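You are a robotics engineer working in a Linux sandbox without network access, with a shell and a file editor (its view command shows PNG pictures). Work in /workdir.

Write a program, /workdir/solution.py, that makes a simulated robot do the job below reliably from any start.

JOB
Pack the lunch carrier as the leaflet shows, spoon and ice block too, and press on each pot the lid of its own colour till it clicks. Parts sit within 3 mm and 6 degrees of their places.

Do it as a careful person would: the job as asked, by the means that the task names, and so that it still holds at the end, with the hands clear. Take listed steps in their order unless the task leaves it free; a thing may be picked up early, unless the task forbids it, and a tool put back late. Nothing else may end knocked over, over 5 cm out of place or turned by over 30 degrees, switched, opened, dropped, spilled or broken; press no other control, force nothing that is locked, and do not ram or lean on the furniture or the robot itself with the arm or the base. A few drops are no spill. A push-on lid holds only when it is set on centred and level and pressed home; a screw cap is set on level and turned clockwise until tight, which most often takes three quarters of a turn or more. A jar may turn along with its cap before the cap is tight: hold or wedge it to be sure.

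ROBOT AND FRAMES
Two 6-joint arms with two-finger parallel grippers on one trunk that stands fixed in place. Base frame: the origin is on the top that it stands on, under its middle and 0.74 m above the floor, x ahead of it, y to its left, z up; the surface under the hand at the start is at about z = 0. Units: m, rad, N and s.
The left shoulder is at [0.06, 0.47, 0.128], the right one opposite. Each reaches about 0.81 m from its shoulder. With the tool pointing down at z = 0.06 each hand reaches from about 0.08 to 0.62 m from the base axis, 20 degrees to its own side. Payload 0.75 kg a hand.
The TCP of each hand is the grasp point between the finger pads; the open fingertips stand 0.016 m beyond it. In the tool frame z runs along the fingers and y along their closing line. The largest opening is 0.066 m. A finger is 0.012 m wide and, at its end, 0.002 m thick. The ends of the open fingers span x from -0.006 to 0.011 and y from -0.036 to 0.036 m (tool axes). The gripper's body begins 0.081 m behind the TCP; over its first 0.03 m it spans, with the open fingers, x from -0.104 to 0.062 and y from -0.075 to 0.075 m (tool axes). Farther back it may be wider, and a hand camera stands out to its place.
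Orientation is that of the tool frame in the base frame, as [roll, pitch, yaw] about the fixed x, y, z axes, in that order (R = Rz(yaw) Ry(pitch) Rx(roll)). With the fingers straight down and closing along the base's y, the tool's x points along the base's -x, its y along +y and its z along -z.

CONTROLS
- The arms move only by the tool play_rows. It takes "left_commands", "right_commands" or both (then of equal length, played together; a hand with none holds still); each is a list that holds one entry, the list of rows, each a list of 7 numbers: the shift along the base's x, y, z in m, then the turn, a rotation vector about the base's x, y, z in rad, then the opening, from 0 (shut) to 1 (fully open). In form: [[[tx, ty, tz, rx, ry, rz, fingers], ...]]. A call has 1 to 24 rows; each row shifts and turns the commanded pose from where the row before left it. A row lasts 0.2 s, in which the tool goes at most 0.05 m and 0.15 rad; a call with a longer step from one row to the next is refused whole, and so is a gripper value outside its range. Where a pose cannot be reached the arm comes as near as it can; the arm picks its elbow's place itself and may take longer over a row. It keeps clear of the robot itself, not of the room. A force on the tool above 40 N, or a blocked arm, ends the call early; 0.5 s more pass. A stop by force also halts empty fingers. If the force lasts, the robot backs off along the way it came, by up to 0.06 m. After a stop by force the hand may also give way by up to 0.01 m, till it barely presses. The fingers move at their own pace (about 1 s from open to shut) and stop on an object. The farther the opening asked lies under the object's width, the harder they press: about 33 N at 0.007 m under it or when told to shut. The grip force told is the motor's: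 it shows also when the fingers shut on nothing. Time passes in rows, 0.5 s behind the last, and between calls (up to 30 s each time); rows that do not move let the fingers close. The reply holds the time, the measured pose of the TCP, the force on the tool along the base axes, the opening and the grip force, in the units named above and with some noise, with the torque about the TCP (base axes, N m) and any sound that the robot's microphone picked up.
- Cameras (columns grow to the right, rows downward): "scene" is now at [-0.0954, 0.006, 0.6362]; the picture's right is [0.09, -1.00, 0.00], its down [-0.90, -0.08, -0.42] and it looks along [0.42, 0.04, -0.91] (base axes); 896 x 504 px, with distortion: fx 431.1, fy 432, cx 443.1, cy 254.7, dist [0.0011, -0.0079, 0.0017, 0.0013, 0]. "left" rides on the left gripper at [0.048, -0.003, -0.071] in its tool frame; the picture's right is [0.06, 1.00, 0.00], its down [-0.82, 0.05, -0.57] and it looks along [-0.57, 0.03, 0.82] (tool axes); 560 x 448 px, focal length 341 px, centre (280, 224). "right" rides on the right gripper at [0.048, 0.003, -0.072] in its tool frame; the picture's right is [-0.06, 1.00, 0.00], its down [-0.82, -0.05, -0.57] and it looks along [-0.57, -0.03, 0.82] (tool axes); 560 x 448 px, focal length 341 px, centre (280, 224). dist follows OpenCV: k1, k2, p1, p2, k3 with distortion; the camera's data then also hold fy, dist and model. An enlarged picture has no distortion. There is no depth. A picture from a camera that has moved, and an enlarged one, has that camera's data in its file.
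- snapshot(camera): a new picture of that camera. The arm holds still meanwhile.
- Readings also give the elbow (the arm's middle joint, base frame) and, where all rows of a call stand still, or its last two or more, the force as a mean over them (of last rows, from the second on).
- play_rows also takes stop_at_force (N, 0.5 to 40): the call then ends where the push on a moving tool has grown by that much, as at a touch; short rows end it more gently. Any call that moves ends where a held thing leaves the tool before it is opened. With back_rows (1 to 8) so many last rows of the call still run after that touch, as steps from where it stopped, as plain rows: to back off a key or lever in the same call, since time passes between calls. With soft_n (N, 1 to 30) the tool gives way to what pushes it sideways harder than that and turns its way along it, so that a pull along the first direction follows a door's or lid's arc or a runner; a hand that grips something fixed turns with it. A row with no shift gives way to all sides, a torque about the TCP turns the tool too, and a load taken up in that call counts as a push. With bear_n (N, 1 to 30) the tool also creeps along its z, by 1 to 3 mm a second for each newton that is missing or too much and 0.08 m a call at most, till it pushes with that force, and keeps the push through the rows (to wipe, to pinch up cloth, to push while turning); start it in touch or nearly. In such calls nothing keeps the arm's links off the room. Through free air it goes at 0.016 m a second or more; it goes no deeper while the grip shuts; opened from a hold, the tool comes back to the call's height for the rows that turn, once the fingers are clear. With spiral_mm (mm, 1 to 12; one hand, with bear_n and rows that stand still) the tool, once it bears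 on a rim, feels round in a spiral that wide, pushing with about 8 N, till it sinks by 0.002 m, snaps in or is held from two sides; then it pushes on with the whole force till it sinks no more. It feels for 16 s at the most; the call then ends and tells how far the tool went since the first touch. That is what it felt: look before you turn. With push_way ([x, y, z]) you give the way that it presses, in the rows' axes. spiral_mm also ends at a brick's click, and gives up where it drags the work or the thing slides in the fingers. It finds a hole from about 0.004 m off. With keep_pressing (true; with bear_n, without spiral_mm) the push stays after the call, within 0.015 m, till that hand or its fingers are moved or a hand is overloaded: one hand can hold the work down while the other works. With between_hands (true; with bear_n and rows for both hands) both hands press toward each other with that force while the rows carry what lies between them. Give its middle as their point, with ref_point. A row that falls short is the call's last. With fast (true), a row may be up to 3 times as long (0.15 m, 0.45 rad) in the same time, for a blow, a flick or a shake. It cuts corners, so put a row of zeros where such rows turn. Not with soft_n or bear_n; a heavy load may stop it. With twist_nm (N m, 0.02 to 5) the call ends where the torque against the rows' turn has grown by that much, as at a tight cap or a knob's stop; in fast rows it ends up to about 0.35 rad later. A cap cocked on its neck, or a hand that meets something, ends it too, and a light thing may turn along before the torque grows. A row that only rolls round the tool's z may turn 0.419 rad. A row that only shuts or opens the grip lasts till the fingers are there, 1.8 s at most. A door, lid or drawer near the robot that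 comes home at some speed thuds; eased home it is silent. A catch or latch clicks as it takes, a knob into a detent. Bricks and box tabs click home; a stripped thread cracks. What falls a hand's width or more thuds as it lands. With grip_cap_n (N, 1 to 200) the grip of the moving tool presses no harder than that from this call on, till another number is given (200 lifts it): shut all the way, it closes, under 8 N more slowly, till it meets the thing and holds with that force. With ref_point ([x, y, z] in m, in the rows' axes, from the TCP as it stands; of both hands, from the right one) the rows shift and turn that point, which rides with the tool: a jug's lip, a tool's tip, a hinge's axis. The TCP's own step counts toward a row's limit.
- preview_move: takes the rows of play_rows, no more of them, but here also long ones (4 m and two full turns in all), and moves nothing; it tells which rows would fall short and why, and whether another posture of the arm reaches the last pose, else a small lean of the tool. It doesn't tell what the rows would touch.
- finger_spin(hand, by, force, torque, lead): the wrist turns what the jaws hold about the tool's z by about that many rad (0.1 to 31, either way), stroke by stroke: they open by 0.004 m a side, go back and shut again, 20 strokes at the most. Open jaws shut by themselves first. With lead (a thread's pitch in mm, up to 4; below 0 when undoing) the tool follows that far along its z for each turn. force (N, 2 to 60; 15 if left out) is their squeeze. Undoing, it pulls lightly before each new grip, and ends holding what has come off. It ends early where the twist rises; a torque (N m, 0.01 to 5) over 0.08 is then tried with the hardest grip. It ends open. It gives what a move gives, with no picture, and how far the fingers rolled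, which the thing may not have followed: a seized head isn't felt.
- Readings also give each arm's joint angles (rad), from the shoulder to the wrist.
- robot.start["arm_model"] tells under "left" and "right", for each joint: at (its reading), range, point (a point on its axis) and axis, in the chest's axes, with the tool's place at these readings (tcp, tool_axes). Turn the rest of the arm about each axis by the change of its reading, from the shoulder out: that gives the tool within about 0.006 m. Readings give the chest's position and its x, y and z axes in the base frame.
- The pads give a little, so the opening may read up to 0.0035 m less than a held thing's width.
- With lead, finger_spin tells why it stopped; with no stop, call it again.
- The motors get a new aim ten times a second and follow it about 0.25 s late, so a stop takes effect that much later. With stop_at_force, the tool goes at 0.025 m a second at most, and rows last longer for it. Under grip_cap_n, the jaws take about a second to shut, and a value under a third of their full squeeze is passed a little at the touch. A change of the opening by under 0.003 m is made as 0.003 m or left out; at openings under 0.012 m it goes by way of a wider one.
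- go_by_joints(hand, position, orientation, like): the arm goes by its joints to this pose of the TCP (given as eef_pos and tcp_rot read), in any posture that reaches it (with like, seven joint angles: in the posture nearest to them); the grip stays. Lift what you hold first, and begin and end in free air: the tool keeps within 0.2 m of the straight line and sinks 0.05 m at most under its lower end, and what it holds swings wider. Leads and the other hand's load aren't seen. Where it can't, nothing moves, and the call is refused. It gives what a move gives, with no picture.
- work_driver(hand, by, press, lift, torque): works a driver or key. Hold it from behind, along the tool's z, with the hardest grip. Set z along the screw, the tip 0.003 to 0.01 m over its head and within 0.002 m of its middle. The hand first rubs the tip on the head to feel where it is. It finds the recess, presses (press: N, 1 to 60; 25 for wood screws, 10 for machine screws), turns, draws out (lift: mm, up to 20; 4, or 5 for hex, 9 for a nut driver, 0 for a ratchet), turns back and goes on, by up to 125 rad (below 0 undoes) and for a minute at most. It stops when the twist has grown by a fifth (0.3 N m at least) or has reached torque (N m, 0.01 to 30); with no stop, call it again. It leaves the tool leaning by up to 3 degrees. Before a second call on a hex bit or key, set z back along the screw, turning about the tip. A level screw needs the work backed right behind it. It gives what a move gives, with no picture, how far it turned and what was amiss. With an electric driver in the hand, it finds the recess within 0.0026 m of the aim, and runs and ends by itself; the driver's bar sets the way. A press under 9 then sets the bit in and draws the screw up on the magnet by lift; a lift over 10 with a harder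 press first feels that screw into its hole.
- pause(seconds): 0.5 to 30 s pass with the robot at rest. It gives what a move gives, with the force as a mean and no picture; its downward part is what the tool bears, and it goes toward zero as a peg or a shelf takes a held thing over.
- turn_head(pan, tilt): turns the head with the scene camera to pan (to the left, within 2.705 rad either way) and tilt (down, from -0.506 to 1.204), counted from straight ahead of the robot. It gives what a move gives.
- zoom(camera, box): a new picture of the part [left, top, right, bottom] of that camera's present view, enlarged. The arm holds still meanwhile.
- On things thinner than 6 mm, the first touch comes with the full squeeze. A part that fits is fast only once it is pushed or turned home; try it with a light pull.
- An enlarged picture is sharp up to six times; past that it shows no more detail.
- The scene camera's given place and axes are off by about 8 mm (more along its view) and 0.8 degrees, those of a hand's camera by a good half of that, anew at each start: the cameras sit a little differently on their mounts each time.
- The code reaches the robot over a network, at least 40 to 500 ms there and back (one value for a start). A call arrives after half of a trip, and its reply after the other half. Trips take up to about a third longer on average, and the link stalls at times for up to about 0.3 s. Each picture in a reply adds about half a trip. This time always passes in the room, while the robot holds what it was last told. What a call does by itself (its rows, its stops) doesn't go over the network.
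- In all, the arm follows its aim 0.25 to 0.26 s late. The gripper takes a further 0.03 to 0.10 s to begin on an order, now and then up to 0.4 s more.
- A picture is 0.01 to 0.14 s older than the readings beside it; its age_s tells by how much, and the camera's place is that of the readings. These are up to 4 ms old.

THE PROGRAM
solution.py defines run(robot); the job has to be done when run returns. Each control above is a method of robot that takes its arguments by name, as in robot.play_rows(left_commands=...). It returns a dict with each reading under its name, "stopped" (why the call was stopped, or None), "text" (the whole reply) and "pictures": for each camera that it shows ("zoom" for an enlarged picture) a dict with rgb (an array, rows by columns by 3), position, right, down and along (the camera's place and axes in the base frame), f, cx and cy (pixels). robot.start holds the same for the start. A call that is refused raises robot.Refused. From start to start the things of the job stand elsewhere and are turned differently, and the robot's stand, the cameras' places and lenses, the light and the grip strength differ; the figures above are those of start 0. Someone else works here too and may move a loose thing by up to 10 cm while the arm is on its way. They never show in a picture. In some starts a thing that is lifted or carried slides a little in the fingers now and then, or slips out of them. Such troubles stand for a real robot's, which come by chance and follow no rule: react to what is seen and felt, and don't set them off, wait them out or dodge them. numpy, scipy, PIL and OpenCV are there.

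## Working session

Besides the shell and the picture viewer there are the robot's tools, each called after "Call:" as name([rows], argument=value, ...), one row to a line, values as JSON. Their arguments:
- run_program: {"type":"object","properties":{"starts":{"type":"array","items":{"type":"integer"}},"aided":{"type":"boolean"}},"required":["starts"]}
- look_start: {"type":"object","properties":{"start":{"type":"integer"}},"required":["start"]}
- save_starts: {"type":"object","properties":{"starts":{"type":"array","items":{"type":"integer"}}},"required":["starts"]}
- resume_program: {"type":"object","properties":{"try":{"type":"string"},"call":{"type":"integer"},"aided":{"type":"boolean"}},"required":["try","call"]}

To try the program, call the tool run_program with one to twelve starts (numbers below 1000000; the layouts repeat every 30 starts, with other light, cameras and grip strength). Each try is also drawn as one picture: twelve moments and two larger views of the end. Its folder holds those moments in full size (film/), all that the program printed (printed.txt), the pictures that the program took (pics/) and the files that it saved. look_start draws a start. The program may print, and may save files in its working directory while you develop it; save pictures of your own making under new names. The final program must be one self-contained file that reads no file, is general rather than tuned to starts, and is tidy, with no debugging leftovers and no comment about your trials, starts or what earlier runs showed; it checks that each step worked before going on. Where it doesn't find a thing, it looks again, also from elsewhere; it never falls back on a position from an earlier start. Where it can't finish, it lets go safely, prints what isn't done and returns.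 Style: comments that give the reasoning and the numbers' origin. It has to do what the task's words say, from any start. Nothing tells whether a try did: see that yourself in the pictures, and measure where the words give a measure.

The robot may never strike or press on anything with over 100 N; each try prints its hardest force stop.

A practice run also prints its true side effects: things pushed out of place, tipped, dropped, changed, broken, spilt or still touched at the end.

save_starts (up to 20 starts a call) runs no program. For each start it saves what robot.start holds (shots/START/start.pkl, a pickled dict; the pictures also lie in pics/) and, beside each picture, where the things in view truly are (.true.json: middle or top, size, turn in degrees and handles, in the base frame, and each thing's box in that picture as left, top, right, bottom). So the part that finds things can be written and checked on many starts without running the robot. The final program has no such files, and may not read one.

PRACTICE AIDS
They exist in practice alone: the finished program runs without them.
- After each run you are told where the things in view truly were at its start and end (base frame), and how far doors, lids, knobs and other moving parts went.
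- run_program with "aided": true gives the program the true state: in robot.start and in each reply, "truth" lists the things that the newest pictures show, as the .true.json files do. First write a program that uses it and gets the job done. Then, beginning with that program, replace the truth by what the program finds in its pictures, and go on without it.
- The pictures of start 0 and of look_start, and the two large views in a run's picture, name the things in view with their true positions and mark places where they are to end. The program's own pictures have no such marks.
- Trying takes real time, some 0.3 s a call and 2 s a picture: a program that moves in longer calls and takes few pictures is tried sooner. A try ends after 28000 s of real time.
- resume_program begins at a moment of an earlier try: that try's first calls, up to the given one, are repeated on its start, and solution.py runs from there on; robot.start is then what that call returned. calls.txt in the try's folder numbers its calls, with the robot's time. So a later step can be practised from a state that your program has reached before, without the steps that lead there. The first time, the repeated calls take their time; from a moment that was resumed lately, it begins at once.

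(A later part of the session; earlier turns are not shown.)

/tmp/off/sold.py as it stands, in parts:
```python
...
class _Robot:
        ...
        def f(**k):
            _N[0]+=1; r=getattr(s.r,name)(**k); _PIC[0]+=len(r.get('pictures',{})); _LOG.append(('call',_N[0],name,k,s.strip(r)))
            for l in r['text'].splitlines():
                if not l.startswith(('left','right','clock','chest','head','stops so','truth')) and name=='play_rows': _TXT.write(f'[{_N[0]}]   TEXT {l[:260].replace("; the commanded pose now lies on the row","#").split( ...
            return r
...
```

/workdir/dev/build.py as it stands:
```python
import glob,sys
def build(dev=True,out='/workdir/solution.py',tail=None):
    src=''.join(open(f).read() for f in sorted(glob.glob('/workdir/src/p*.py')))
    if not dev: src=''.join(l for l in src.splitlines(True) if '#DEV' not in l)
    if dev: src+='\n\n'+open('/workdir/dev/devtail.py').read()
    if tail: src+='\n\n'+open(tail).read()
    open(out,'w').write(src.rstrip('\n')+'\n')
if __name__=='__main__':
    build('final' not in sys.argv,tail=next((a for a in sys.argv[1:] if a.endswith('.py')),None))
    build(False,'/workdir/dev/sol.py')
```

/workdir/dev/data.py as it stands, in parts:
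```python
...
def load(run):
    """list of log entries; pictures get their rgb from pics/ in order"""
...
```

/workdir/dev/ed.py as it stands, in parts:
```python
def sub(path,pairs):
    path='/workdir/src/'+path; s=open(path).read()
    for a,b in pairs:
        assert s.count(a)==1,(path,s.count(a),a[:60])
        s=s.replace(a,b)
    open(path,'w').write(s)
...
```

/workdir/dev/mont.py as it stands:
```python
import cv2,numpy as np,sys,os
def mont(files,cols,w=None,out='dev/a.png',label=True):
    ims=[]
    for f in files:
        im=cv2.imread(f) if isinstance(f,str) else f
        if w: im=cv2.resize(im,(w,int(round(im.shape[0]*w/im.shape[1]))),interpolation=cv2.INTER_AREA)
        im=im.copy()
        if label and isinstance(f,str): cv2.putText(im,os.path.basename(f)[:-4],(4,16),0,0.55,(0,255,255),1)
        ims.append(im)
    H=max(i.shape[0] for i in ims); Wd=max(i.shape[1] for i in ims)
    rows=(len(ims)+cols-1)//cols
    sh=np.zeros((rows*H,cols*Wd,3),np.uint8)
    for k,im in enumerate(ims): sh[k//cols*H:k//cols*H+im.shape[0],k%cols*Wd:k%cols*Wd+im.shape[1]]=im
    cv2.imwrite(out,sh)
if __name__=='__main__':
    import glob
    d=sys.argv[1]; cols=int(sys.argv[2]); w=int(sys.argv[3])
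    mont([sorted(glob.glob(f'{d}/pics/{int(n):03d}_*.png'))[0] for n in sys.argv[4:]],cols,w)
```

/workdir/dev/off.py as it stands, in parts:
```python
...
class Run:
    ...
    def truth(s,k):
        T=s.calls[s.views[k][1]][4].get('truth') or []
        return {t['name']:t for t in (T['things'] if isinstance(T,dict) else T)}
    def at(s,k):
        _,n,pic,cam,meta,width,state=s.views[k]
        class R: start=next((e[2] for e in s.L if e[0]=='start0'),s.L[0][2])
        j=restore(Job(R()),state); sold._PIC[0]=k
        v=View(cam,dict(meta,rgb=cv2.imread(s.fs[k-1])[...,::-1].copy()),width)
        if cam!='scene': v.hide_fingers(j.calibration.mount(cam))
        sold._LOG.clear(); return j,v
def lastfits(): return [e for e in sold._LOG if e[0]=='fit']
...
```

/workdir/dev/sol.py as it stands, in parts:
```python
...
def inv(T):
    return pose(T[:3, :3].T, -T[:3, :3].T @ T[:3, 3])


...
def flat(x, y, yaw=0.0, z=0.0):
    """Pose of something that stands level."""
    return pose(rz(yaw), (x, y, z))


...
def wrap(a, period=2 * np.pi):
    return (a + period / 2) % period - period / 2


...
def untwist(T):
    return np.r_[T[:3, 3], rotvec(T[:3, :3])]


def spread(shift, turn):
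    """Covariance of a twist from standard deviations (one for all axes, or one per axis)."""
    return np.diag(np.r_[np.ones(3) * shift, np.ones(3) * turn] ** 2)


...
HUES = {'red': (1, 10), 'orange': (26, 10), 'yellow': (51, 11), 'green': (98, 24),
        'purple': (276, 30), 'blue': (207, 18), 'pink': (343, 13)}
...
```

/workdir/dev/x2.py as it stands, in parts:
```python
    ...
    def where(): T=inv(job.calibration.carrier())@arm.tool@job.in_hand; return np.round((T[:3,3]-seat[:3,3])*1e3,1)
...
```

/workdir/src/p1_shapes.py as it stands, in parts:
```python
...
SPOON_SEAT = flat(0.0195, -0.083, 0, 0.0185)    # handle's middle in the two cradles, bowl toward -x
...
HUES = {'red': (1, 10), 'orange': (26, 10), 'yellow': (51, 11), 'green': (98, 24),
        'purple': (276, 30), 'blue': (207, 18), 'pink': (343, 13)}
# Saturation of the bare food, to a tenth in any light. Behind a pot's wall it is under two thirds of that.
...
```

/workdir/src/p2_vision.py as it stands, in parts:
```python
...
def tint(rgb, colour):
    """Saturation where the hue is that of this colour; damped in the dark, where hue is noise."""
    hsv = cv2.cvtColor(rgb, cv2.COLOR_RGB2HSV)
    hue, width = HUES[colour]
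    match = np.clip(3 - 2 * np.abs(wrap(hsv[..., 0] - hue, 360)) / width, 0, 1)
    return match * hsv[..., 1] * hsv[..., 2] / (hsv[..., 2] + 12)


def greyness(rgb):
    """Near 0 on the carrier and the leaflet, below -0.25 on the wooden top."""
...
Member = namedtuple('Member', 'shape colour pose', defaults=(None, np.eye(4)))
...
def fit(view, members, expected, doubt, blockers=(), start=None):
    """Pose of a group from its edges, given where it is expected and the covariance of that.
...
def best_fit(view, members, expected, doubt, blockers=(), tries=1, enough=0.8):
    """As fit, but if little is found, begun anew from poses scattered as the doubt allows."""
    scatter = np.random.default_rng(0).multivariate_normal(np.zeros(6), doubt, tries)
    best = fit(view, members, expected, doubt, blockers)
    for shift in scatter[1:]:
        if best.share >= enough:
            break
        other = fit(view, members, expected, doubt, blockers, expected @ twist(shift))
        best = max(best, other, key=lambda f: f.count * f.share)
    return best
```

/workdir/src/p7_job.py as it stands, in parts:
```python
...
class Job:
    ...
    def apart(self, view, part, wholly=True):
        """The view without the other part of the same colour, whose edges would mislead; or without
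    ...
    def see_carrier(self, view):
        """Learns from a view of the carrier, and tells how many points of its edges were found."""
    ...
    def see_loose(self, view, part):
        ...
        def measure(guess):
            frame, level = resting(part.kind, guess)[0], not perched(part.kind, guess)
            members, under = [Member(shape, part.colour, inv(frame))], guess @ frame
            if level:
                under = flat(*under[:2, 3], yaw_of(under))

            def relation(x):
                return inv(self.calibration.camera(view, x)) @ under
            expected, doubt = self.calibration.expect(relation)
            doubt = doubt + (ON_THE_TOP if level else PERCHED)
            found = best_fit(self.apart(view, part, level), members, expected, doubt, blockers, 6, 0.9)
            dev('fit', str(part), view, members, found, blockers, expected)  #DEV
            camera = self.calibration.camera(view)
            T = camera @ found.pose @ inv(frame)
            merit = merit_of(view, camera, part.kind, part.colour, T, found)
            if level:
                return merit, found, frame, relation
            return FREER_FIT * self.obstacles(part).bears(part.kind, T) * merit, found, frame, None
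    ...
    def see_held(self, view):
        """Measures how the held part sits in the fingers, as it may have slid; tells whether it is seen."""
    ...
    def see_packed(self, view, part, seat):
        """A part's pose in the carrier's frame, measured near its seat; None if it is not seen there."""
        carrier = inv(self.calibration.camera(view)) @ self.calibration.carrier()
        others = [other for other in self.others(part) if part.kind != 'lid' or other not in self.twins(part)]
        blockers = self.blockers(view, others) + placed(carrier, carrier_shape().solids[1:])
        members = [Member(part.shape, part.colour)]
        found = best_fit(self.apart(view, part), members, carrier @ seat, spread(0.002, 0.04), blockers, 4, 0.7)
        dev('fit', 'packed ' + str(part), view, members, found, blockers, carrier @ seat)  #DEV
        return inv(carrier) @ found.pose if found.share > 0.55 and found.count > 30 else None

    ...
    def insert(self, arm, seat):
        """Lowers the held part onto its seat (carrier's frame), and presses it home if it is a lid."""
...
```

View /workdir/dev/a.png

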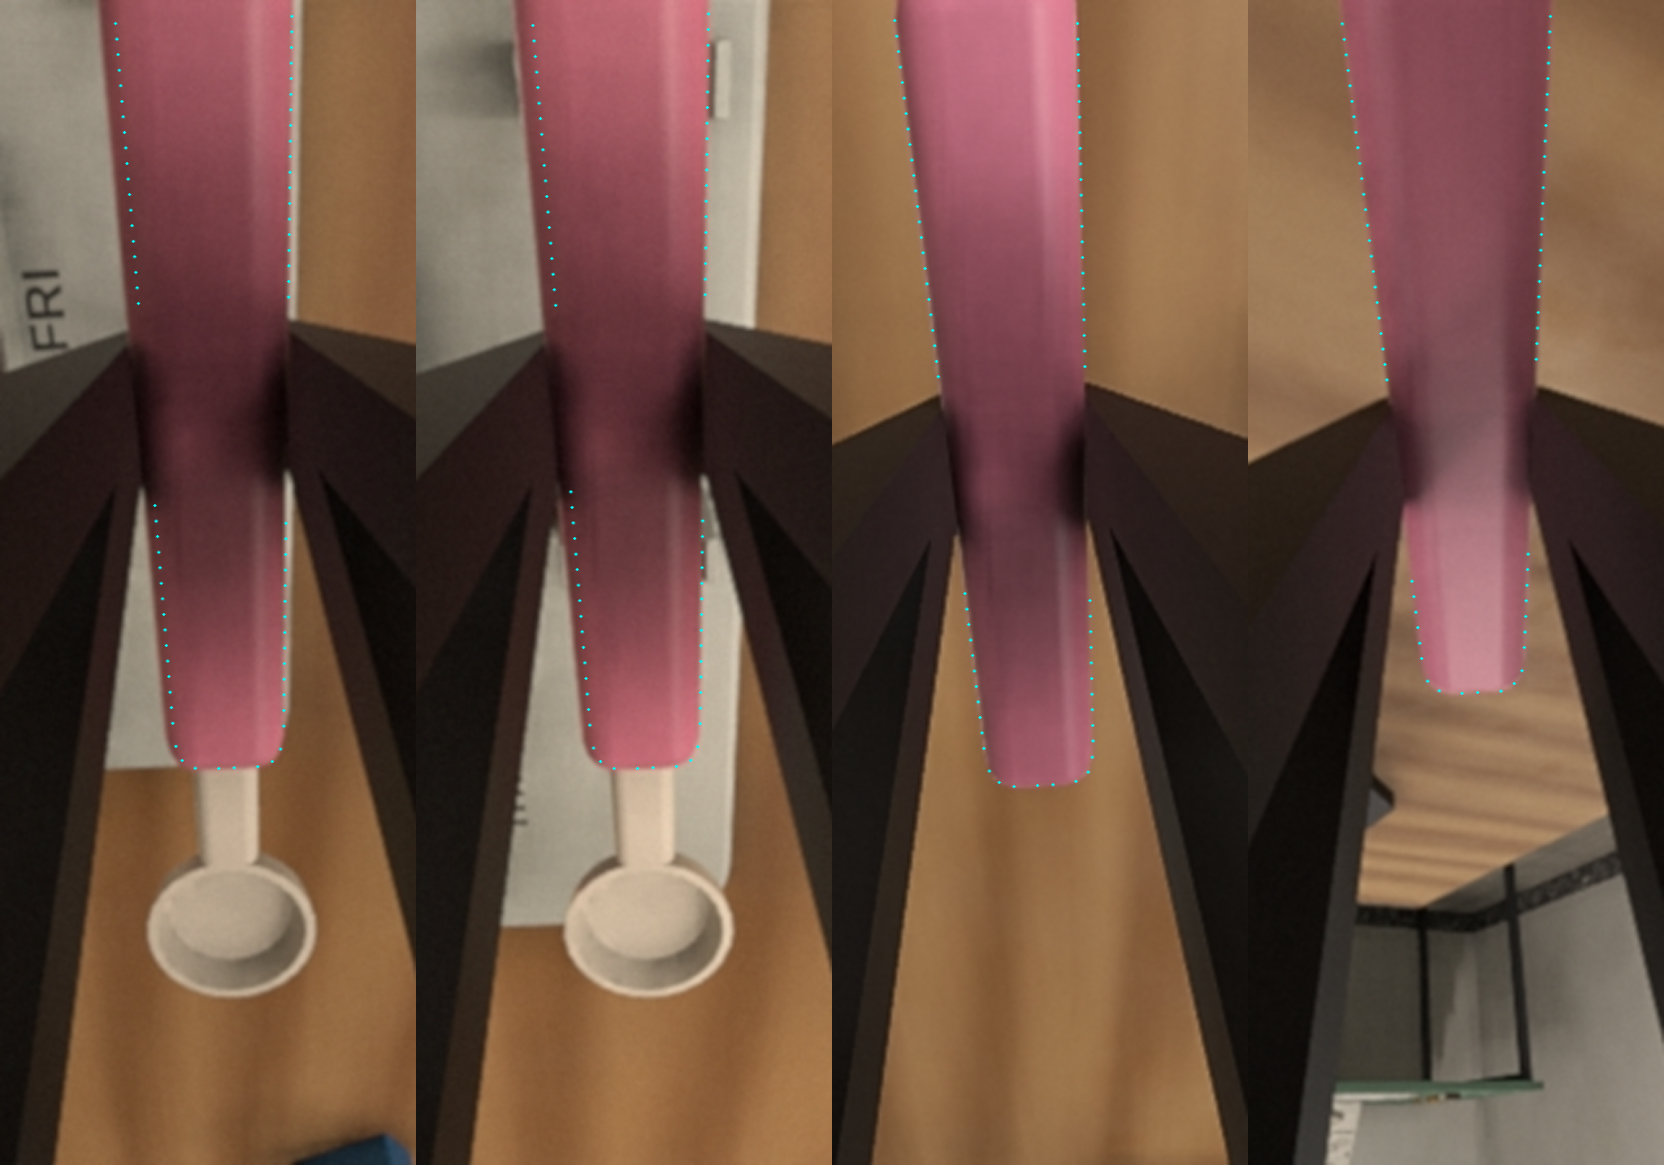

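```bash
cd /workdir; cat > dev/t_hue.py <<'E'
from off import *
import glob
np.set_printoptions(linewidth=220,suppress=True)
for d in sorted(glob.glob('/workdir/runs/02[18]_*')+glob.glob('/workdir/runs/031_*')):
    r=Run(os.path.basename(d)); es=[e for e in r.L if e[0]=='fit' and e[2]=='held pink spoon']
    if not es: continue
    k=es[0][3]; im=cv2.imread(r.fs[k-1])[...,::-1].astype(np.float32); P=es[0][4]
    top=P[(P[:,1]>20)&(P[:,1]<60)]
    if not len(top): continue
    a,b=top[:,0].min(),top[:,0].max()
    if '243' in d: a-=5
    hsv=cv2.cvtColor(cv2.blur(im,(1,9)),cv2.COLOR_RGB2HSV)[40]
    xs=np.r_[a+4,a+7,a+11,(a+b)/2,b-11,b-7,b-4].round().astype(int)
    print(os.path.basename(d)[-8:],r.views[k][3][0],((hsv[xs,0]+180)%360+180).round().astype(int),(hsv[xs,1]*100).round().astype(int))
E
cd dev; python t_hue.py; cat ../src/p4_find.py
```

```text
# ---------------------------------------------------------------- finding things without a guess

def on_table(x, y):
    """Whether a place is on the top and within either arm's reach."""
    return -0.09 < x < 0.72 and abs(y) < 0.66


def blobs(view, colour):
    """Convex hulls of the patches of this colour."""
    level, least = tint(view.rgb, colour), 0.25
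    if colour in ('red', 'orange', 'yellow'):
        # The wood is orange too, only paler; how pale depends on the light and the camera.
        wood = tint(view.rgb[::4, ::4].copy(), 'orange')
        wood = np.percentile(wood[wood > 0.3], 40) if (wood > 0.3).mean() > 0.1 else 0.52
        least = {'red': 0.5, 'orange': wood + 0.4 * (0.9 - wood), 'yellow': wood + 0.1}[colour]
    _, labels, stats, _ = cv2.connectedComponentsWithStats(despeckled(level > least))
    hulls = []
    for label in np.flatnonzero(stats[:, cv2.CC_STAT_AREA] > 50)[1:]:
        mask = labels == label
        if colour in POT_COLOURS:
            # A pot's clear wall is tinted too: keep what is about as strong as the core, or overexposed.
            mask &= (level > np.percentile(level[mask], 75) - 0.08) | (view.rgb[..., 0] > 248)
        # These thresholds lie about a pixel inside the blurred edge.
        mask = cv2.dilate(despeckled(mask), np.ones((3, 3)))
        contours = cv2.findContours(mask, cv2.RETR_EXTERNAL, cv2.CHAIN_APPROX_SIMPLE)[0]
        hulls += [np.float32(cv2.convexHull(c)[:, 0]) for c in contours if cv2.contourArea(c) > 60]
    return hulls


def middle_of(polygon):
    moments = cv2.moments(polygon)
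    return np.array([moments['m10'], moments['m01']]) / max(moments['m00'], 1e-9)


def patch(view, M, kind):
    """The coloured patch of a part at pose M (camera frame); a pot's is the food seen through its mouth."""
    hulls = [cv2.convexHull(np.float32(view.pixels(apply(M, outline.points)))) for outline in SHAPES[kind].outlines[:2]]
    area, common = cv2.intersectConvexConvex(hulls[0], hulls[-1]) if kind == 'pot' else (0, None)
    return common if area > 10 else hulls[0]


def overlap(a, b):
    """Intersection over union of two convex polygons."""
    common = cv2.intersectConvexConvex(a, b)[0]
    return common / (cv2.contourArea(a) + cv2.contourArea(b) - common)


def guess_pose(view, camera, kind, blob):
    """How well, at best, an upright part of this kind covers a blob, and its pose then."""
    height = 1.5 * SHAPES[kind].solids[0].half[2]
    spot = view.on_plane(camera, middle_of(blob), height)
    best = 0.0, None
    if not on_table(*spot[:2]):
        return best
    for yaw in np.radians(np.arange(0, 90 if SYMMETRY[kind] == 4 else 180, 5)):
        T = flat(spot[0], spot[1], yaw)
        T = pose(p=spot - view.on_plane(camera, middle_of(patch(view, inv(camera) @ T, kind)), height)) @ T
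        score = overlap(patch(view, inv(camera) @ T, kind), blob)
        if score > best[0]:
            best = score, T
    return best


def bowl_shows(view, M):
    """How much greyer it is where a spoon at pose M has its bowl than beyond its other end."""
    pixels = view.pixels(apply(M, [[[side * x, 0, 0.007] for x in np.linspace(0.052, 0.092, 9)] for side in (-1, 1)]))
    grey = np.where(view.clear(pixels), greyness(view.sample(pixels)), np.nan)
    return np.nanmean(grey[0]) - np.nanmean(grey[1]) if np.isfinite(grey).any(axis=1).all() else 0.0


def top_mark(view, camera, kind, colour, T):
    """Whether what tells a part's top from its bottom shows where pose T has it: 1 if so, -1 if it
    is missing there, 0 if it is out of sight."""
    M = inv(camera) @ T
    eye = inv(M)[:3, 3]

    def colours_on(rows, normal):
        """Mean colour of each row of points on a face; None if that face is turned away or covered."""
        pixels = view.pixels(apply(M, rows))
        clear = view.clear(pixels).all(axis=0)
        if clear.mean() > 0.3 and (eye - rows[0][0]) @ normal > 0.15 * np.linalg.norm(eye):
            return view.sample(pixels)[:, clear].mean(axis=1)
        return None

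    def circles(radii, centre):
        return [[r * rz(a)[0] + centre for a in np.linspace(0, 6.1, 36)] for r in radii]
    evidence = []
    if kind == 'spoon':
        evidence.append(bowl_shows(view, M))
    elif kind == 'ice block':
        # Its cap is white.
        colours = colours_on(circles([0.002], (0, 0, 0.0635)), (0, 0, 1))
        evidence += [] if colours is None else [0.2 - abs(greyness(colours[0]))]
    elif kind == 'lid':
        # A round groove of 15 mm radius is 5 to 20 % darker than the top on both sides of it. On a
        # lid that stands on edge it can be lost in the shade.
        evidence += [] if upright(T) else [0]
        for x, y in product((-0.001, 0, 0.001), repeat=2):
            colours = colours_on(circles([0.0128, 0.0172, 0.015], (x, y, 0.0134)), (0, 0, 1))
            evidence += [] if colours is None else [np.log(colours[:2].sum(axis=1).min() / colours[2].sum()) - 0.02]
        dev('tell', max(evidence, default=0) + 0.02)  #DEV
    elif abs(eye[2] - 0.022) > 0.022 + 0.35 * np.linalg.norm(eye):
        # The food shows its full colour through the pot's mouth, and is milky through its bottom.
        end = np.sign(eye[2])
        colours = colours_on(circles([0.006], (0, 0, 0.0363 * (end > 0))), (0, 0, end))
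        evidence += [] if colours is None else [end * (tint(colours[None], colour)[0, 0] / FOOD_TINT[colour] - 0.78)]
    elif abs(T[2, 2]) < 0.7 and eye[2] < 0.044 + 0.1 * np.linalg.norm(eye):
        # On the side of a lying pot, the food is nearer to the band's colour than the empty top is.
        for R in (rz(side * np.pi / 2) for side in range(4)):
            wall = np.array([[[0.024, y, z] for y in np.linspace(-0.014, 0.014, 9)] for z in (0.0242, 0.007, 0.0414)])
            colours = colours_on(wall @ R.T, R[:, 0])
            if colours is not None:
                band, low, high = colours / colours.sum(axis=1, keepdims=True)
                evidence.append(np.linalg.norm(high - band) - np.linalg.norm(low - band) - 0.02)
        dev('tell', max(evidence, default=0) + 0.02)  #DEV
    return np.sign(max(evidence, default=0))


def slide_onto(view, camera, members, T, levels):
    """Shifts a level pose by up to 30 mm, so that each cue's picture in `levels` drops most across
    its outlines; gives that drop and the pose."""
    M = inv(camera) @ T
    points, normals, cues, _ = visible_outline(view, members, M, [])
    if len(points) < 8:
        return 0.0, T
    step = 0.002 * view.f / M[2, 3]
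    shifts = grid(range(-15, 16), range(-15, 16))[:, :2] * step
    pixels = view.pixels(apply(M, points)) + shifts[:, None]
    drops = sum(side * view.sample((pixels - side * step * normals)[:, cues == cue], levels[cue]).sum(axis=1)
                for cue in set(cues) for side in (1, -1))
    spot = view.on_plane(camera, view.pixels(M[:3, 3]) + shifts[drops.argmax()], T[2, 3])
    return drops.max(), pose(T[:3, :3], spot)


def merit_of(view, camera, kind, colour, T, found):
    """For comparing fits of a part; 0 if this one, at pose T, is too poor. Upright is the likeliest."""
    if found.share < 0.55 or found.count < (45 if found.share > 0.85 else 50 if upright(T) else 65):
        return 0.0
    return found.merit * 1.7 ** top_mark(view, camera, kind, colour, T) * (1.15 if upright(T) else 1)


def locate(view, camera, kind, colour, attitudes, pixel, floor, doubt, blockers):
    """Merits and poses of fits to a part that shows at this pixel, in about these attitudes on about this floor."""
    fits, levels = [], {colour: tint(view.rgb, colour), 'plate': 2 * greyness(view.rgb)}
    for R in attitudes:
        lying = landed(kind, R)
        members = [Member(TUMBLED[kind], colour, lying)]
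        spot = view.on_plane(camera, pixel, floor + heights(kind, lying).max() / 2)
        yaws = np.radians(np.arange(0, 90 if SYMMETRY[kind] == 4 and abs(R[2, 2]) > 0.99 else 360, 10))
        guesses = [slide_onto(view, camera, members, flat(*spot[:2], yaw, floor), levels) for yaw in yaws]
        for _, guess in sorted(guesses, key=lambda guess: -guess[0])[:2 + len(yaws) // 6]:
            found = fit(view, members, inv(camera) @ guess, doubt, blockers)
            T = camera @ found.pose @ lying
            fits.append((merit_of(view, camera, kind, colour, T, found), T))
            dev('hyp', round(np.degrees(lean_of(pose(R)))), floor, found, *fits[-1])  #DEV
    return [(merit, T) for merit, T in fits if merit]


def rectangle_search(view, camera, frames, half, rim):
    """Best level shift of any of these frames that puts a pale rectangle amid wood; rim tells how
    far to look beyond its left and right, lower and upper side."""
    pale = np.float32((greyness(view.rgb) > -0.16) & (view.rgb.min(axis=2) > 70))
    wood = np.float32((greyness(view.rgb) < -0.2) & (view.hidden == 0))
    xs, ys = np.linspace(-1, 1, 9) * half[0], np.linspace(-1, 1, 7) * half[1]
    inside = grid(0.94 * xs, 0.92 * ys)
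    beyond = [side * (half[1] + gap) for side, gap in ((-1, rim[1]), (1, rim[2])) if gap]
    outside = np.vstack([grid([-half[0] - rim[0], half[0] + rim[0]], 0.9 * ys), grid(0.9 * xs, beyond)])
    shifts = grid(np.arange(0.08, 0.66, 0.01), np.arange(-0.34, 0.345, 0.01))

    def share(image, points):
        return view.sample(view.pixels(apply(inv(camera), shifts[:, None] + points)), image).mean(axis=1)
    table = np.array([share(pale, apply(frame, inside)) + share(wood, apply(frame, outside)) for frame in frames])
    k, shift = np.unravel_index(table.argmax(), table.shape)
    return k, shifts[shift]

Traceback (most recent call last):
  File "/workdir/dev/t_hue.py", line 7, in <module>
    k=es[0][3]; im=cv2.imread(r.fs[k-1])[...,::-1].astype(np.float32); P=es[0][4]
                              ~~~~^^^^^
IndexError: list index out of range
```

```bash
cd /workdir/dev; for d in ../runs/02[1-9]_* ../runs/03*; do echo -n "$(basename $d | sed 's/start//'):$(ls $d/pics 2>/dev/null | wc -l) "; done; echo; df -h /workdir | tail -1; sed -i 's/    if not es: continue/    if not es or len(r.fs)<es[0][3]: continue/' t_hue.py; python t_hue.py
```

```text
021_120:0 021_121:0 021_122:0 021_123:0 021_124:0 021_125:0 021_126:0 021_127:0 021_128:0 021_129:0 021_130:0 021_131:0 022_126:0 023_126:12 024_126:12 025_11:142 025_19:96 025_22:122 025_8:172 026_1:296 026_2:304 026_3:832 026_5:226 026_6:234 026_7:236 027_10:276 027_2:370 027_3:256 027_5:302 027_8:496 027_9:202 028_222:184 028_223:190 028_224:184 028_225:176 028_226:186 028_227:170 028_228:180 028_229:170 028_230:174 028_231:188 028_232:170 028_233:214 029_126:162 030_22:272 031_234:188 031_235:176 031_236:178 031_237:186 031_238:172 031_239:186 031_240:196 031_241:206 031_242:194 031_243:200 031_244:262 031_245:172 
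/dev/vda        252G  4.0G   78G   5% /
start222 r [351 347 346 344 343 343 346] [46 45 43 41 40 42 42]
start223 r [359 350 350 350 351 352 353] [40 45 43 44 45 45 45]
start224 r [354 352 350 347 347 346 346] [42 44 45 44 39 42 44]
start225 r [363 353 351 348 349 348 348] [36 44 43 42 38 41 41]
start226 r [349 347 345 342 340 341 343] [40 41 41 41 39 41 40]
start227 r [345 341 339 339 340 338 340] [34 40 40 39 39 40 41]
start228 r [353 350 348 346 345 344 346] [42 43 43 42 38 42 43]
start229 r [365 356 356 354 355 355 356] [37 48 47 46 44 46 47]
start230 r [361 346 345 343 346 346 347] [23 41 41 41 41 41 43]
start231 r [360 356 354 352 354 352 352] [44 46 46 44 38 43 44]
start232 r [360 356 355 352 353 351 351] [43 45 45 44 39 44 45]
start233 r [351 347 346 343 343 342 343] [43 46 45 44 39 44 44]
start234 r [353 351 349 346 346 346 347] [43 43 43 43 40 43 43]
start235 r [351 346 343 340 342 340 340] [41 41 40 38 35 39 40]
start236 r [340 337 337 338 340 343 345] [37 39 36 39 41 42 41]
start237 r [360 354 352 348 349 348 349] [37 41 41 41 37 39 40]
start239 r [405 404 406 404 405 405 405] [12 12 12 12 12 12 11]
start240 r [363 355 352 349 348 348 350] [32 41 42 42 38 41 41]
start241 r [346 344 341 337 335 335 337] [25 41 41 39 34 38 39]
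start242 r [361 351 349 347 347 346 347] [42 45 44 43 39 42 43]
start243 r [359 357 355 353 354 352 353] [47 48 47 47 41 45 46]
start244 r [348 345 343 341 341 341 342] [40 42 41 40 37 40 41]
start245 r [357 349 345 341 340 341 342] [26 41 41 41 37 40 40]
```

```bash
cd /workdir; cat > dev/t_hue2.py <<'E'
from off import *
import glob,collections
np.set_printoptions(linewidth=220,suppress=True)
tab=collections.defaultdict(list)
for d in sorted(glob.glob('/workdir/runs/02[678]_*')+glob.glob('/workdir/runs/031_*')):
    r=Run(os.path.basename(d))
    for e in r.L:
        if e[0]!='fit' or e[5]<0.8 or e[3]>len(r.fs): continue
        w=e[2].split(); col=[c for c in w if c in HUES]
        if not col or w[-1]=='pot' or len(e[4])<30: continue
        im=cv2.imread(r.fs[e[3]-1])[...,::-1].astype(np.float32); P=e[4]
        hull=cv2.convexHull(np.float32(P)); m=np.zeros(im.shape[:2],np.uint8); cv2.fillConvexPoly(m,np.int32(hull),1)
        c=P.mean(0); Q=P+(c-P)/np.linalg.norm(c-P,axis=1,keepdims=True)*4
        dist=cv2.distanceTransform(m,cv2.DIST_L2,3); near=np.zeros_like(m)
        for p in P: cv2.circle(near,(int(p[0]),int(p[1])),6,1,-1)
        hsv=cv2.cvtColor(cv2.GaussianBlur(im,(0,0),1),cv2.COLOR_RGB2HSV)
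        sel=(dist>3)&(dist<6)&(near>0)&(hsv[...,2]>45)&(hsv[...,1]>0.2)
        if sel.sum()<50: continue
        h=wrap(hsv[sel][:,0]-HUES[col[0]][0],360)
        tab[col[0]].append((*np.percentile(h,[15,50,85]),np.median(hsv[sel][:,1])))
for c,v in tab.items():
    v=np.array(v); print(c,HUES[c],len(v),'low',np.percentile(v[:,0],[1,10]).round(),'mid',np.percentile(v[:,1],[0,2,50,98,100]).round(),'high',np.percentile(v[:,2],[90,99]).round(),'S',np.percentile(v[:,3],[1,50,99]).round(2))
E
cd dev; python t_hue2.py
```

```text
orange (26, 10) 636 low [-6. -4.] mid [-4. -3. -1.  2.  2.] high [1. 2.] S [0.69 0.81 0.84]
green (98, 24) 333 low [-28. -22.] mid [-14. -13.  -6.   0.   1.] high [-0.  4.] S [0.46 0.62 0.67]
purple (276, 30) 374 low [-13.  -8.] mid [-12. -10.   0.  15.  18.] high [24. 32.] S [0.39 0.47 0.53]
yellow (51, 11) 345 low [-12. -10.] mid [-10.  -9.  -5.  -0.   1.] high [-1.  0.] S [0.69 0.81 0.89]
red (1, 10) 318 low [-4. -3.] mid [-4. -3. -1.  2.  7.] high [ 7. 10.] S [0.58 0.71 0.79]
pink (343, 13) 315 low [-10.  -4.] mid [-9. -8.  4. 12. 13.] high [13. 15.] S [0.33 0.42 0.47]
blue (207, 18) 323 low [-5. -2.] mid [-5. -3.  1.  4.  6.] high [ 9. 12.] S [0.38 0.63 0.71]
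```

```bash
cd /workdir; python - <<'E'
import sys; sys.path.insert(0,'/workdir/dev')
from ed import *
sub('p1_shapes.py',[("'pink': (343, 13)}","'pink': (346, 17)}")])
sub('p2_vision.py',[("""    match = np.clip(3 - 2 * np.abs(wrap(hsv[..., 0] - hue, 360)) / width, 0, 1)
""","""    match = np.clip(3 - 2 * np.abs(wrap(hsv[..., 0] - hue, 360)) / width, 0, 1)
    if colour == 'pink':
        # In warm light it has the hue of red; but its saturation stays under 0.5, and red's over 0.58.
        match *= np.clip((0.62 - hsv[..., 1]) / 0.08, 0, 1)
"""),
("""        best = max(best, other, key=lambda f: f.count * f.share)
    return best
""","""        best = max(best, other, key=lambda f: f.count * f.share)
    return best


def lengthwise(view, members, found, doubt, blockers):
    \"\"\"The spoon's long sides fit wherever it lies along them, and only the few points at its ends
    tell where. So a fit is tried anew at each place along it; a tie goes to the nearest.\"\"\"
    fits = {x: fit(view, members, found.pose @ flat(x, 0), doubt, blockers) for x in np.linspace(-0.02, 0.02, 11)}
    return fits[max(fits, key=lambda x: fits[x].count * fits[x].share - 150 * abs(x))] if found.count else found
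""")])
sub('p7_job.py',[("""            found = best_fit(self.apart(view, part, level), members, expected, doubt, blockers, 6, 0.9)
""","""            found = best_fit(self.apart(view, part, level), members, expected, doubt, blockers, 6, 0.9)
            if part.kind == 'spoon':
                found = lengthwise(view, members, found, doubt, blockers)
"""),
("""        members = [Member(part.shape, part.colour)]
        found = best_fit(self.apart(view, part), members, carrier @ seat, spread(0.002, 0.04), blockers, 4, 0.7)
""","""        members, doubt = [Member(part.shape, part.colour)], spread(0.002, 0.04)
        found = best_fit(self.apart(view, part), members, carrier @ seat, doubt, blockers, 4, 0.7)
        if part.kind == 'spoon':
            found = lengthwise(view, members, found, doubt, blockers)
""")])
E
cat > dev/t_spoon.py <<'E'
from off import *
import glob
np.set_printoptions(linewidth=220,suppress=True)
pats=sys.argv[1:] or ['02[678]','031']
for d in sorted(sum([glob.glob('/workdir/runs/%s_*'%p) for p in pats],[])):
    r=Run(os.path.basename(d)); out=[]
    for e in r.L:
        if e[0]!='fit' or 'spoon' not in e[2] or e[3]>len(r.fs): continue
        k=e[3]
        if out and out[-1][0]==k: continue
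        j,v=r.at(k); sp=[p for p in j.parts if p.kind=='spoon'][0]
        if e[2].startswith('held'):
            b=j.in_hand.copy(); j.see_held(v); t=untwist(inv(b)@j.in_hand)*1e3; f=lastfits()[-1]
            out.append((k,'H %.2f>%.2f %.1f %.1f %.0f'%(e[5],f[5],t[0],t[2],t[4])))
        elif e[2].startswith('packed'):
            j.see_carrier(v); s=j.see_packed(v,sp,SPOON_SEAT); f=lastfits()[-1]
            t=None if s is None else untwist(inv(SPOON_SEAT)@s)*1e3
            out.append((k,('P' if v.camera!='scene' else 'A')+' %.2f>%.2f '%(e[5],f[5])+('None' if t is None else '%.1f %.1f %.1f'%tuple(t[:3]))))
    print(os.path.basename(d).replace('start',''),' | '.join(o[1] for o in out))
E
cd dev; time python t_spoon.py
```

```text
026_1 H 0.98>1.00 0.5 -0.8 -4 | H 0.99>1.00 -0.0 -0.2 -1 | H 1.00>1.00 -0.1 -0.1 -0 | P 1.00>0.98 -0.2 1.2 0.3 | A 0.97>0.99 -0.7 2.1 -2.3 | A 0.97>0.99 -0.7 2.0 -2.3
026_2 H 0.90>0.99 0.4 -0.3 -4 | H 1.00>1.00 -0.5 -0.3 4 | H 1.00>1.00 -0.3 -0.2 2 | H 1.00>1.00 -0.0 -0.2 1 | P 0.89>0.88 2.9 0.4 0.6 | A 1.00>1.00 1.8 1.5 -2.6 | A 1.00>1.00 -0.4 1.0 -2.3
026_3 H 1.00>1.00 -0.2 -0.5 2 | H 1.00>1.00 -0.2 -0.3 1 | H 1.00>1.00 -0.2 -0.2 1 | P 0.98>0.98 2.1 -0.6 0.1 | A 1.00>1.00 1.6 0.3 -2.4 | A 1.00>1.00 1.5 0.4 -2.4 | A 1.00>1.00 1.6 0.3 -2.4
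026_5 H 0.97>1.00 -0.4 -0.6 4 | H 0.98>1.00 -0.3 -0.4 2 | H 1.00>1.00 -0.3 -0.3 2 | P 0.93>0.91 2.2 0.1 0.2 | A 0.98>1.00 1.8 1.2 -2.4 | A 0.98>1.00 1.8 1.2 -2.4
026_6 H 0.99>0.99 -0.0 -0.8 3 | H 0.87>0.99 -0.2 -0.4 2 | H 1.00>1.00 -0.2 -0.6 2 | P 0.89>0.89 0.2 0.0 -0.6 | A 0.98>0.98 -0.9 0.6 -0.2 | A 0.98>0.98 -1.4 -0.0 -1.0
026_7 H 1.00>1.00 3.8 -3.7 -46 | H 0.99>1.00 0.0 -0.3 1 | H 0.97>0.97 -0.3 -0.7 5 | H 1.00>1.00 -0.2 -0.2 3 | P 0.82>0.84 1.0 0.9 -0.3 | A 1.00>1.00 0.3 0.4 -1.5 | A 1.00>1.00 0.3 0.3 -1.6
027_10 H 1.00>1.00 -0.1 -0.0 1 | H 1.00>1.00 -0.1 -0.1 0 | H 1.00>1.00 -0.2 -0.1 1 | P 0.93>0.91 1.0 -0.0 -0.3 | A 1.00>1.00 0.2 0.9 -2.1 | A 0.99>0.99 0.1 0.9 -2.2
027_2 H 0.99>1.00 0.2 -0.4 0 | H 0.86>0.99 0.0 -0.1 2 | H 0.99>1.00 0.2 -0.2 -1 | P 0.88>0.89 -0.3 -0.0 -0.8 | A 0.99>1.00 -0.3 0.8 -2.2 | A 1.00>1.00 -0.2 0.8 -2.1
027_3 H 1.00>1.00 -0.1 -0.5 0 | H 0.99>0.99 -0.2 -0.3 1 | H 1.00>1.00 -0.1 -0.2 1 | P 0.90>0.88 2.5 -0.2 -0.0 | A 1.00>1.00 1.9 0.7 -1.9 | A 1.00>1.00 2.7 0.8 -1.9
027_5 H 1.00>1.00 -0.3 -0.5 2 | H 0.91>0.99 -0.3 -0.4 4 | H 0.99>1.00 -0.2 -0.3 1 | P 0.90>0.88 -0.3 0.3 -0.3 | A 1.00>1.00 -0.3 1.6 -2.7 | A 1.00>1.00 -0.3 1.6 -2.7
027_8 H 0.86>0.84 6.7 -0.7 -50
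027_9 H 1.00>1.00 0.3 0.0 -5 | H 0.89>0.99 -0.1 -0.0 -0 | H 1.00>1.00 0.0 -0.1 -1 | P 0.89>0.89 -1.1 -0.4 -0.1 | A 1.00>1.00 -0.5 0.5 -2.3 | A 1.00>1.00 -0.4 0.6 -2.2
028_222 H 0.99>0.99 0.5 -0.4 -5 | H 1.00>1.00 -0.4 -0.4 6 | H 0.90>0.99 -0.3 -0.4 3 | H 1.00>1.00 -0.1 -0.2 2 | P 0.92>0.92 1.8 -0.3 0.1 | A 1.00>1.00 0.7 0.1 -0.1 | A 1.00>1.00 0.7 0.1 -0.1
028_223 H 0.92>1.00 4.0 -2.4 -88 | H 0.91>0.99 0.6 -1.2 -5 | H 0.93>0.99 0.5 -0.6 -5 | H 1.00>1.00 -0.0 -0.2 -2 | P 0.89>0.87 -1.5 0.3 -0.2 | A 1.00>1.00 -1.1 0.9 -1.7 | A 1.00>1.00 -0.8 1.0 -1.6
028_224 H 0.97>1.00 -0.2 -0.8 3 | H 0.95>1.00 -0.3 -0.4 3 | H 0.99>1.00 -0.2 -0.3 0 | P 0.92>0.92 1.2 1.0 0.3 | A 1.00>1.00 0.0 2.0 -2.4 | A 1.00>0.98 -0.7 2.1 -2.3
028_225 H 0.87>1.00 -0.1 -0.6 2 | H 0.89>0.97 -0.2 -0.3 2 | H 0.99>0.99 0.1 0.1 -1 | P 0.91>0.88 2.5 0.4 0.1 | A 1.00>1.00 1.9 1.0 -1.8 | A 1.00>1.00 1.9 1.0 -2.0
028_226 H 1.00>1.00 -0.2 -0.5 3 | H 0.89>0.99 -0.2 -0.3 4 | H 1.00>1.00 -0.2 -0.3 2 | P 0.87>0.88 -0.3 0.0 -0.2 | A 1.00>1.00 -0.7 1.4 -2.7 | A 1.00>1.00 -0.7 1.4 -2.7
028_227 H 1.00>1.00 -0.3 -0.8 3 | H 0.90>1.00 -0.2 -0.2 2 | H 1.00>1.00 -0.2 -0.4 1 | P 0.92>0.91 -1.7 0.6 -3.1 | A 0.93>0.80 6.6 1.5 -1.4 | A 0.92>0.75 -2.0 0.8 -2.9
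028_228 H 1.00>1.00 -0.4 -0.7 1 | H 1.00>1.00 -0.2 -0.3 2 | H 1.00>1.00 -0.0 -0.2 1 | P 0.92>0.90 2.2 0.6 -0.1 | A 1.00>1.00 2.1 1.6 -2.2 | A 0.98>1.00 2.1 1.6 -2.2
028_229 H 0.71>0.99 -0.3 -0.7 5 | H 0.94>0.96 -0.2 -0.3 4 | H 0.91>1.00 -0.2 -0.3 2 | P 0.98>0.98 1.3 0.1 -0.8 | A 0.92>0.93 -0.8 0.4 0.5 | A 0.94>0.93 -0.5 0.6 0.4
028_230 H 0.99>1.00 0.0 -0.3 -2 | H 0.97>0.97 0.0 -0.2 -0 | H 1.00>1.00 0.2 -0.3 -2 | P 0.97>0.98 0.9 -0.2 -1.1 | A 1.00>0.99 -1.7 0.0 0.9 | A 1.00>0.99 -1.6 0.0 0.9
028_231 H 0.83>1.00 -0.2 0.0 2 | H 0.91>0.99 -0.1 -0.1 -0 | H 0.85>0.99 0.0 0.1 0 | P 0.94>0.90 1.8 -0.3 -0.1 | A 1.00>0.99 2.3 0.9 -3.0 | A 1.00>1.00 2.3 0.9 -3.0
028_232 H 0.69>1.00 -0.1 -0.2 0 | H 0.87>0.98 -0.2 -0.3 1 | H 0.80>1.00 -0.2 -0.3 2 | P 0.88>0.91 1.8 1.0 0.2 | A 1.00>1.00 1.2 1.6 -1.7 | A 1.00>1.00 1.3 1.6 -1.7
028_233 H 0.99>0.99 -0.5 -0.4 4 | H 1.00>1.00 -0.4 -0.4 4 | H 1.00>1.00 -0.3 -0.3 2 | P 0.91>0.94 0.9 1.3 0.3 | A 0.95>0.99 0.5 2.0 -1.9 | A 0.99>1.00 0.6 2.1 -2.0
031_234 H 0.98>1.00 -0.1 -0.3 3 | H 0.99>1.00 0.2 -0.0 3 | H 1.00>1.00 0.1 -0.1 2 | P 0.88>0.86 1.0 -0.5 0.7 | A 1.00>1.00 -0.6 1.1 -3.4 | A 1.00>1.00 -0.5 1.0 -3.1
031_235 H 0.99>0.99 0.8 -0.4 -3 | H 0.96>0.96 -0.3 -0.6 2 | H 0.91>0.97 -0.6 -0.5 3 | H 1.00>1.00 -0.3 -0.4 2 | P 0.89>0.90 1.0 1.2 0.8 | A 1.00>1.00 -1.2 1.0 -0.9 | A 1.00>1.00 -1.2 1.0 -0.9
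031_236 H 0.99>0.99 0.0 -0.5 -0 | H 0.94>1.00 0.1 -0.2 -1 | H 0.92>0.99 -0.3 -0.4 3 | H 1.00>1.00 -0.2 -0.3 1 | P 1.00>1.00 0.7 0.8 -1.4 | A 0.79>0.80 -0.4 0.7 -1.0 | A 0.81>0.80 -0.4 0.7 -1.0
031_237 H 0.96>0.99 -0.6 -2.5 -37 | H 0.90>0.98 -0.0 -0.1 2 | H 0.96>1.00 -0.0 -0.0 -1 | P 0.95>0.94 0.7 0.6 1.1 | A 0.95>0.94 -1.8 1.2 -1.5 | A 1.00>1.00 -1.6 1.8 -2.2
031_238 H 0.84>0.95 0.2 0.0 -3 | H 0.93>0.99 -0.1 -0.1 0 | H 0.93>1.00 0.3 -0.0 -4 | P 0.99>0.99 -2.5 -0.5 -0.6 | A 0.70>0.73 -2.1 -0.7 -0.0 | A 0.67>0.67 -2.1 -0.7 0.0
031_239 H 0.91>1.00 2.4 0.7 12 | H 0.88>1.00 0.0 0.0 1 | H 0.92>1.00 -0.0 -0.1 -0 | P 1.00>0.94 2.1 -0.1 0.2 | A 1.00>1.00 -0.0 0.5 -0.8 | A 1.00>1.00 -0.0 0.5 -0.8
031_240 H 0.92>0.99 -0.1 -0.5 6 | H 0.93>1.00 -0.1 -0.2 4 | H 0.99>1.00 -0.1 -0.2 2 | P 0.95>0.93 2.4 0.3 0.5 | A 1.00>1.00 1.5 1.2 -2.1 | A 1.00>1.00 0.9 0.9 -1.4
031_241 H 0.95>0.95 -0.5 -0.3 4 | H 0.98>0.98 -0.5 -0.4 5 | H 0.99>0.99 -0.5 -0.4 4 | P 0.85>0.85 0.2 0.5 -0.4 | A 0.99>0.99 0.3 1.4 -2.7 | A 1.00>1.00 0.4 1.3 -2.6
031_242 H 1.00>1.00 0.3 -0.7 -4 | H 0.99>0.99 -0.4 -0.8 6 | H 0.93>0.96 -0.3 -0.5 5 | H 1.00>1.00 -0.3 -0.4 3 | P 0.91>0.91 1.4 0.1 0.2 | A 1.00>1.00 1.0 1.4 -2.3 | A 1.00>1.00 1.0 1.5 -2.3
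031_243 H 0.87>0.91 -0.2 -0.6 2 | H 0.75>0.97 4.5 5.8 -36 | H 0.88>0.95 4.9 6.0 -31 | P 0.70>0.98 9.1 0.6 4.3 | A 0.85>1.00 10.6 3.2 -0.2 | A 0.85>0.99 10.7 3.4 -0.2
031_244 H 1.00>1.00 -0.4 -0.1 4 | H 1.00>1.00 -0.2 -0.2 2 | P 0.92>0.93 0.6 0.5 -0.7 | A 0.99>1.00 1.4 1.2 -1.7 | A 0.99>0.99 1.5 1.3 -1.6
031_245 H 1.00>1.00 -0.4 -0.7 6 | H 1.00>1.00 -0.4 -0.5 5 | H 1.00>1.00 -0.3 -0.4 2 | P 0.92>0.91 2.0 1.0 0.6 | A 1.00>1.00 0.8 2.0 -2.4 | A 1.00>1.00 0.8 2.1 -2.5
real	0m38.691s
user	0m38.441s
sys	0m0.240s
```

```bash
cd /workdir; ls shots | head -40 | tr '\n' ' '; python - <<'E'
import json,glob
f=sorted(glob.glob('/workdir/shots/0/pics/*scene*true.json'))[0]
T=json.load(open(f)); T=T['things'] if isinstance(T,dict) else T
for t in T:
    if 'spoon' in t['name'] or 'carrier' in t['name']: print(json.dumps(t)[:1500])
print([t['name'] for t in T])
E
cat > dev/t_sp2.py <<'E'
from off import *
import glob
for d in sorted(glob.glob('/workdir/runs/02[67]_*')):
    r=Run(os.path.basename(d)); k=max(r.views); t=r.truth(k)
    sp=[v for n,v in t.items() if 'spoon' in n]; ca=[v for n,v in t.items() if 'carrier' in n]
    if sp and ca: print(os.path.basename(d),{a:b for a,b in sp[0].items() if a not in('box','name','size')},{a:b for a,b in ca[0].items() if a not in('box','name','size')})
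E
cd dev; python t_sp2.py | cut -c1-420
```

```text
0 1 10 11 12 13 14 15 16 17 18 19 2 20 21 22 23 24 25 26 27 28 29 3 30 31 32 33 34 35 36 37 38 39 4 5 6 7 8 9 {"name": "lunch carrier", "centre": [0.333, -0.012, 0.014], "size": [0.25, 0.204, 0.027], "yaw": -80.0, "tilt": 0, "foot_top_z": [0.0, 0.027], "box": [408, 126, 563, 236]}
{"name": "feeding spoon", "centre": [0.522, -0.383, 0.006], "size": [0.142, 0.024, 0.012], "yaw": -111.0, "tilt": 0, "foot_top_z": [0.0, 0.012], "box": [649, 94, 726, 126]}
['lunch carrier', 'carrot pot', 'pea pot', 'plum pot', 'mango pot', 'beetroot pot', 'ice block', 'feeding spoon', 'orange pot lid', 'green pot lid', 'purple pot lid', 'yellow pot lid', 'red pot lid', 'leaflet']
026_start1 {'centre': [0.273, -0.096, 0.024], 'yaw': -99.0, 'tilt': 0, 'foot_top_z': [0.018, 0.03]} {'centre': [0.353, -0.116, 0.014], 'yaw': -99.0, 'tilt': 0, 'foot_top_z': [0.0, 0.027]}
026_start2 {'centre': [0.223, 0.072, 0.024], 'yaw': -99.0, 'tilt': 0, 'foot_top_z': [0.018, 0.03]} {'centre': [0.304, 0.052, 0.014], 'yaw': -99.0, 'tilt': 0, 'foot_top_z': [0.0, 0.027]}
026_start3 {'centre': [0.222, -0.094, 0.024], 'yaw': -90.0, 'tilt': 0, 'foot_top_z': [0.018, 0.03]} {'centre': [0.306, -0.1, 0.014], 'yaw': -90.0, 'tilt': 0, 'foot_top_z': [0.0, 0.027]}
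026_start5 {'centre': [0.224, 0.006, 0.024], 'yaw': -90.0, 'tilt': 0, 'foot_top_z': [0.018, 0.03]} {'centre': [0.307, 0.001, 0.014], 'yaw': -90.0, 'tilt': 0, 'foot_top_z': [0.0, 0.027]}
026_start6 {'centre': [0.428, 0.002, 0.024], 'yaw': 77.0, 'tilt': 0, 'foot_top_z': [0.018, 0.03]} {'centre': [0.349, 0.028, 0.014], 'yaw': 78.0, 'tilt': 0, 'foot_top_z': [0.0, 0.027]}
026_start7 {'centre': [0.418, 0.007, 0.024], 'yaw': 103.0, 'tilt': 0, 'foot_top_z': [0.018, 0.03]} {'centre': [0.336, -0.005, 0.014], 'yaw': 103.0, 'tilt': 0, 'foot_top_z': [0.0, 0.027]}
027_start10 {'centre': [0.152, -0.103, 0.024], 'yaw': -107.0, 'tilt': 0, 'foot_top_z': [0.018, 0.03]} {'centre': [0.23, -0.134, 0.014], 'yaw': -107.0, 'tilt': 0, 'foot_top_z': [0.0, 0.027]}
027_start2 {'centre': [0.208, 0.082, 0.024], 'yaw': -96.0, 'tilt': 0, 'foot_top_z': [0.018, 0.03]} {'centre': [0.291, 0.067, 0.014], 'yaw': -96.0, 'tilt': 0, 'foot_top_z': [0.0, 0.027]}
027_start3 {'centre': [0.223, -0.095, 0.024], 'yaw': -90.0, 'tilt': 0, 'foot_top_z': [0.018, 0.03]} {'centre': [0.307, -0.099, 0.014], 'yaw': -90.0, 'tilt': 0, 'foot_top_z': [0.0, 0.027]}
027_start5 {'centre': [0.223, 0.008, 0.024], 'yaw': -90.0, 'tilt': 0, 'foot_top_z': [0.018, 0.03]} {'centre': [0.307, 0.001, 0.014], 'yaw': -90.0, 'tilt': 0, 'foot_top_z': [0.0, 0.027]}
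027_start8 {'centre': [0.378, -0.174, 0.01], 'yaw': -180.0, 'tilt': 90, 'foot_top_z': [-0.005, 0.025]} {'centre': [0.327, 0.023, 0.014], 'yaw': -89.0, 'tilt': 0, 'foot_top_z': [0.0, 0.027]}
027_start9 {'centre': [0.175, -0.027, 0.024], 'yaw': -94.0, 'tilt': 0, 'foot_top_z': [0.018, 0.03]} {'centre': [0.258, -0.041, 0.014], 'yaw': -94.0, 'tilt': 0, 'foot_top_z': [0.0, 0.027]}
```

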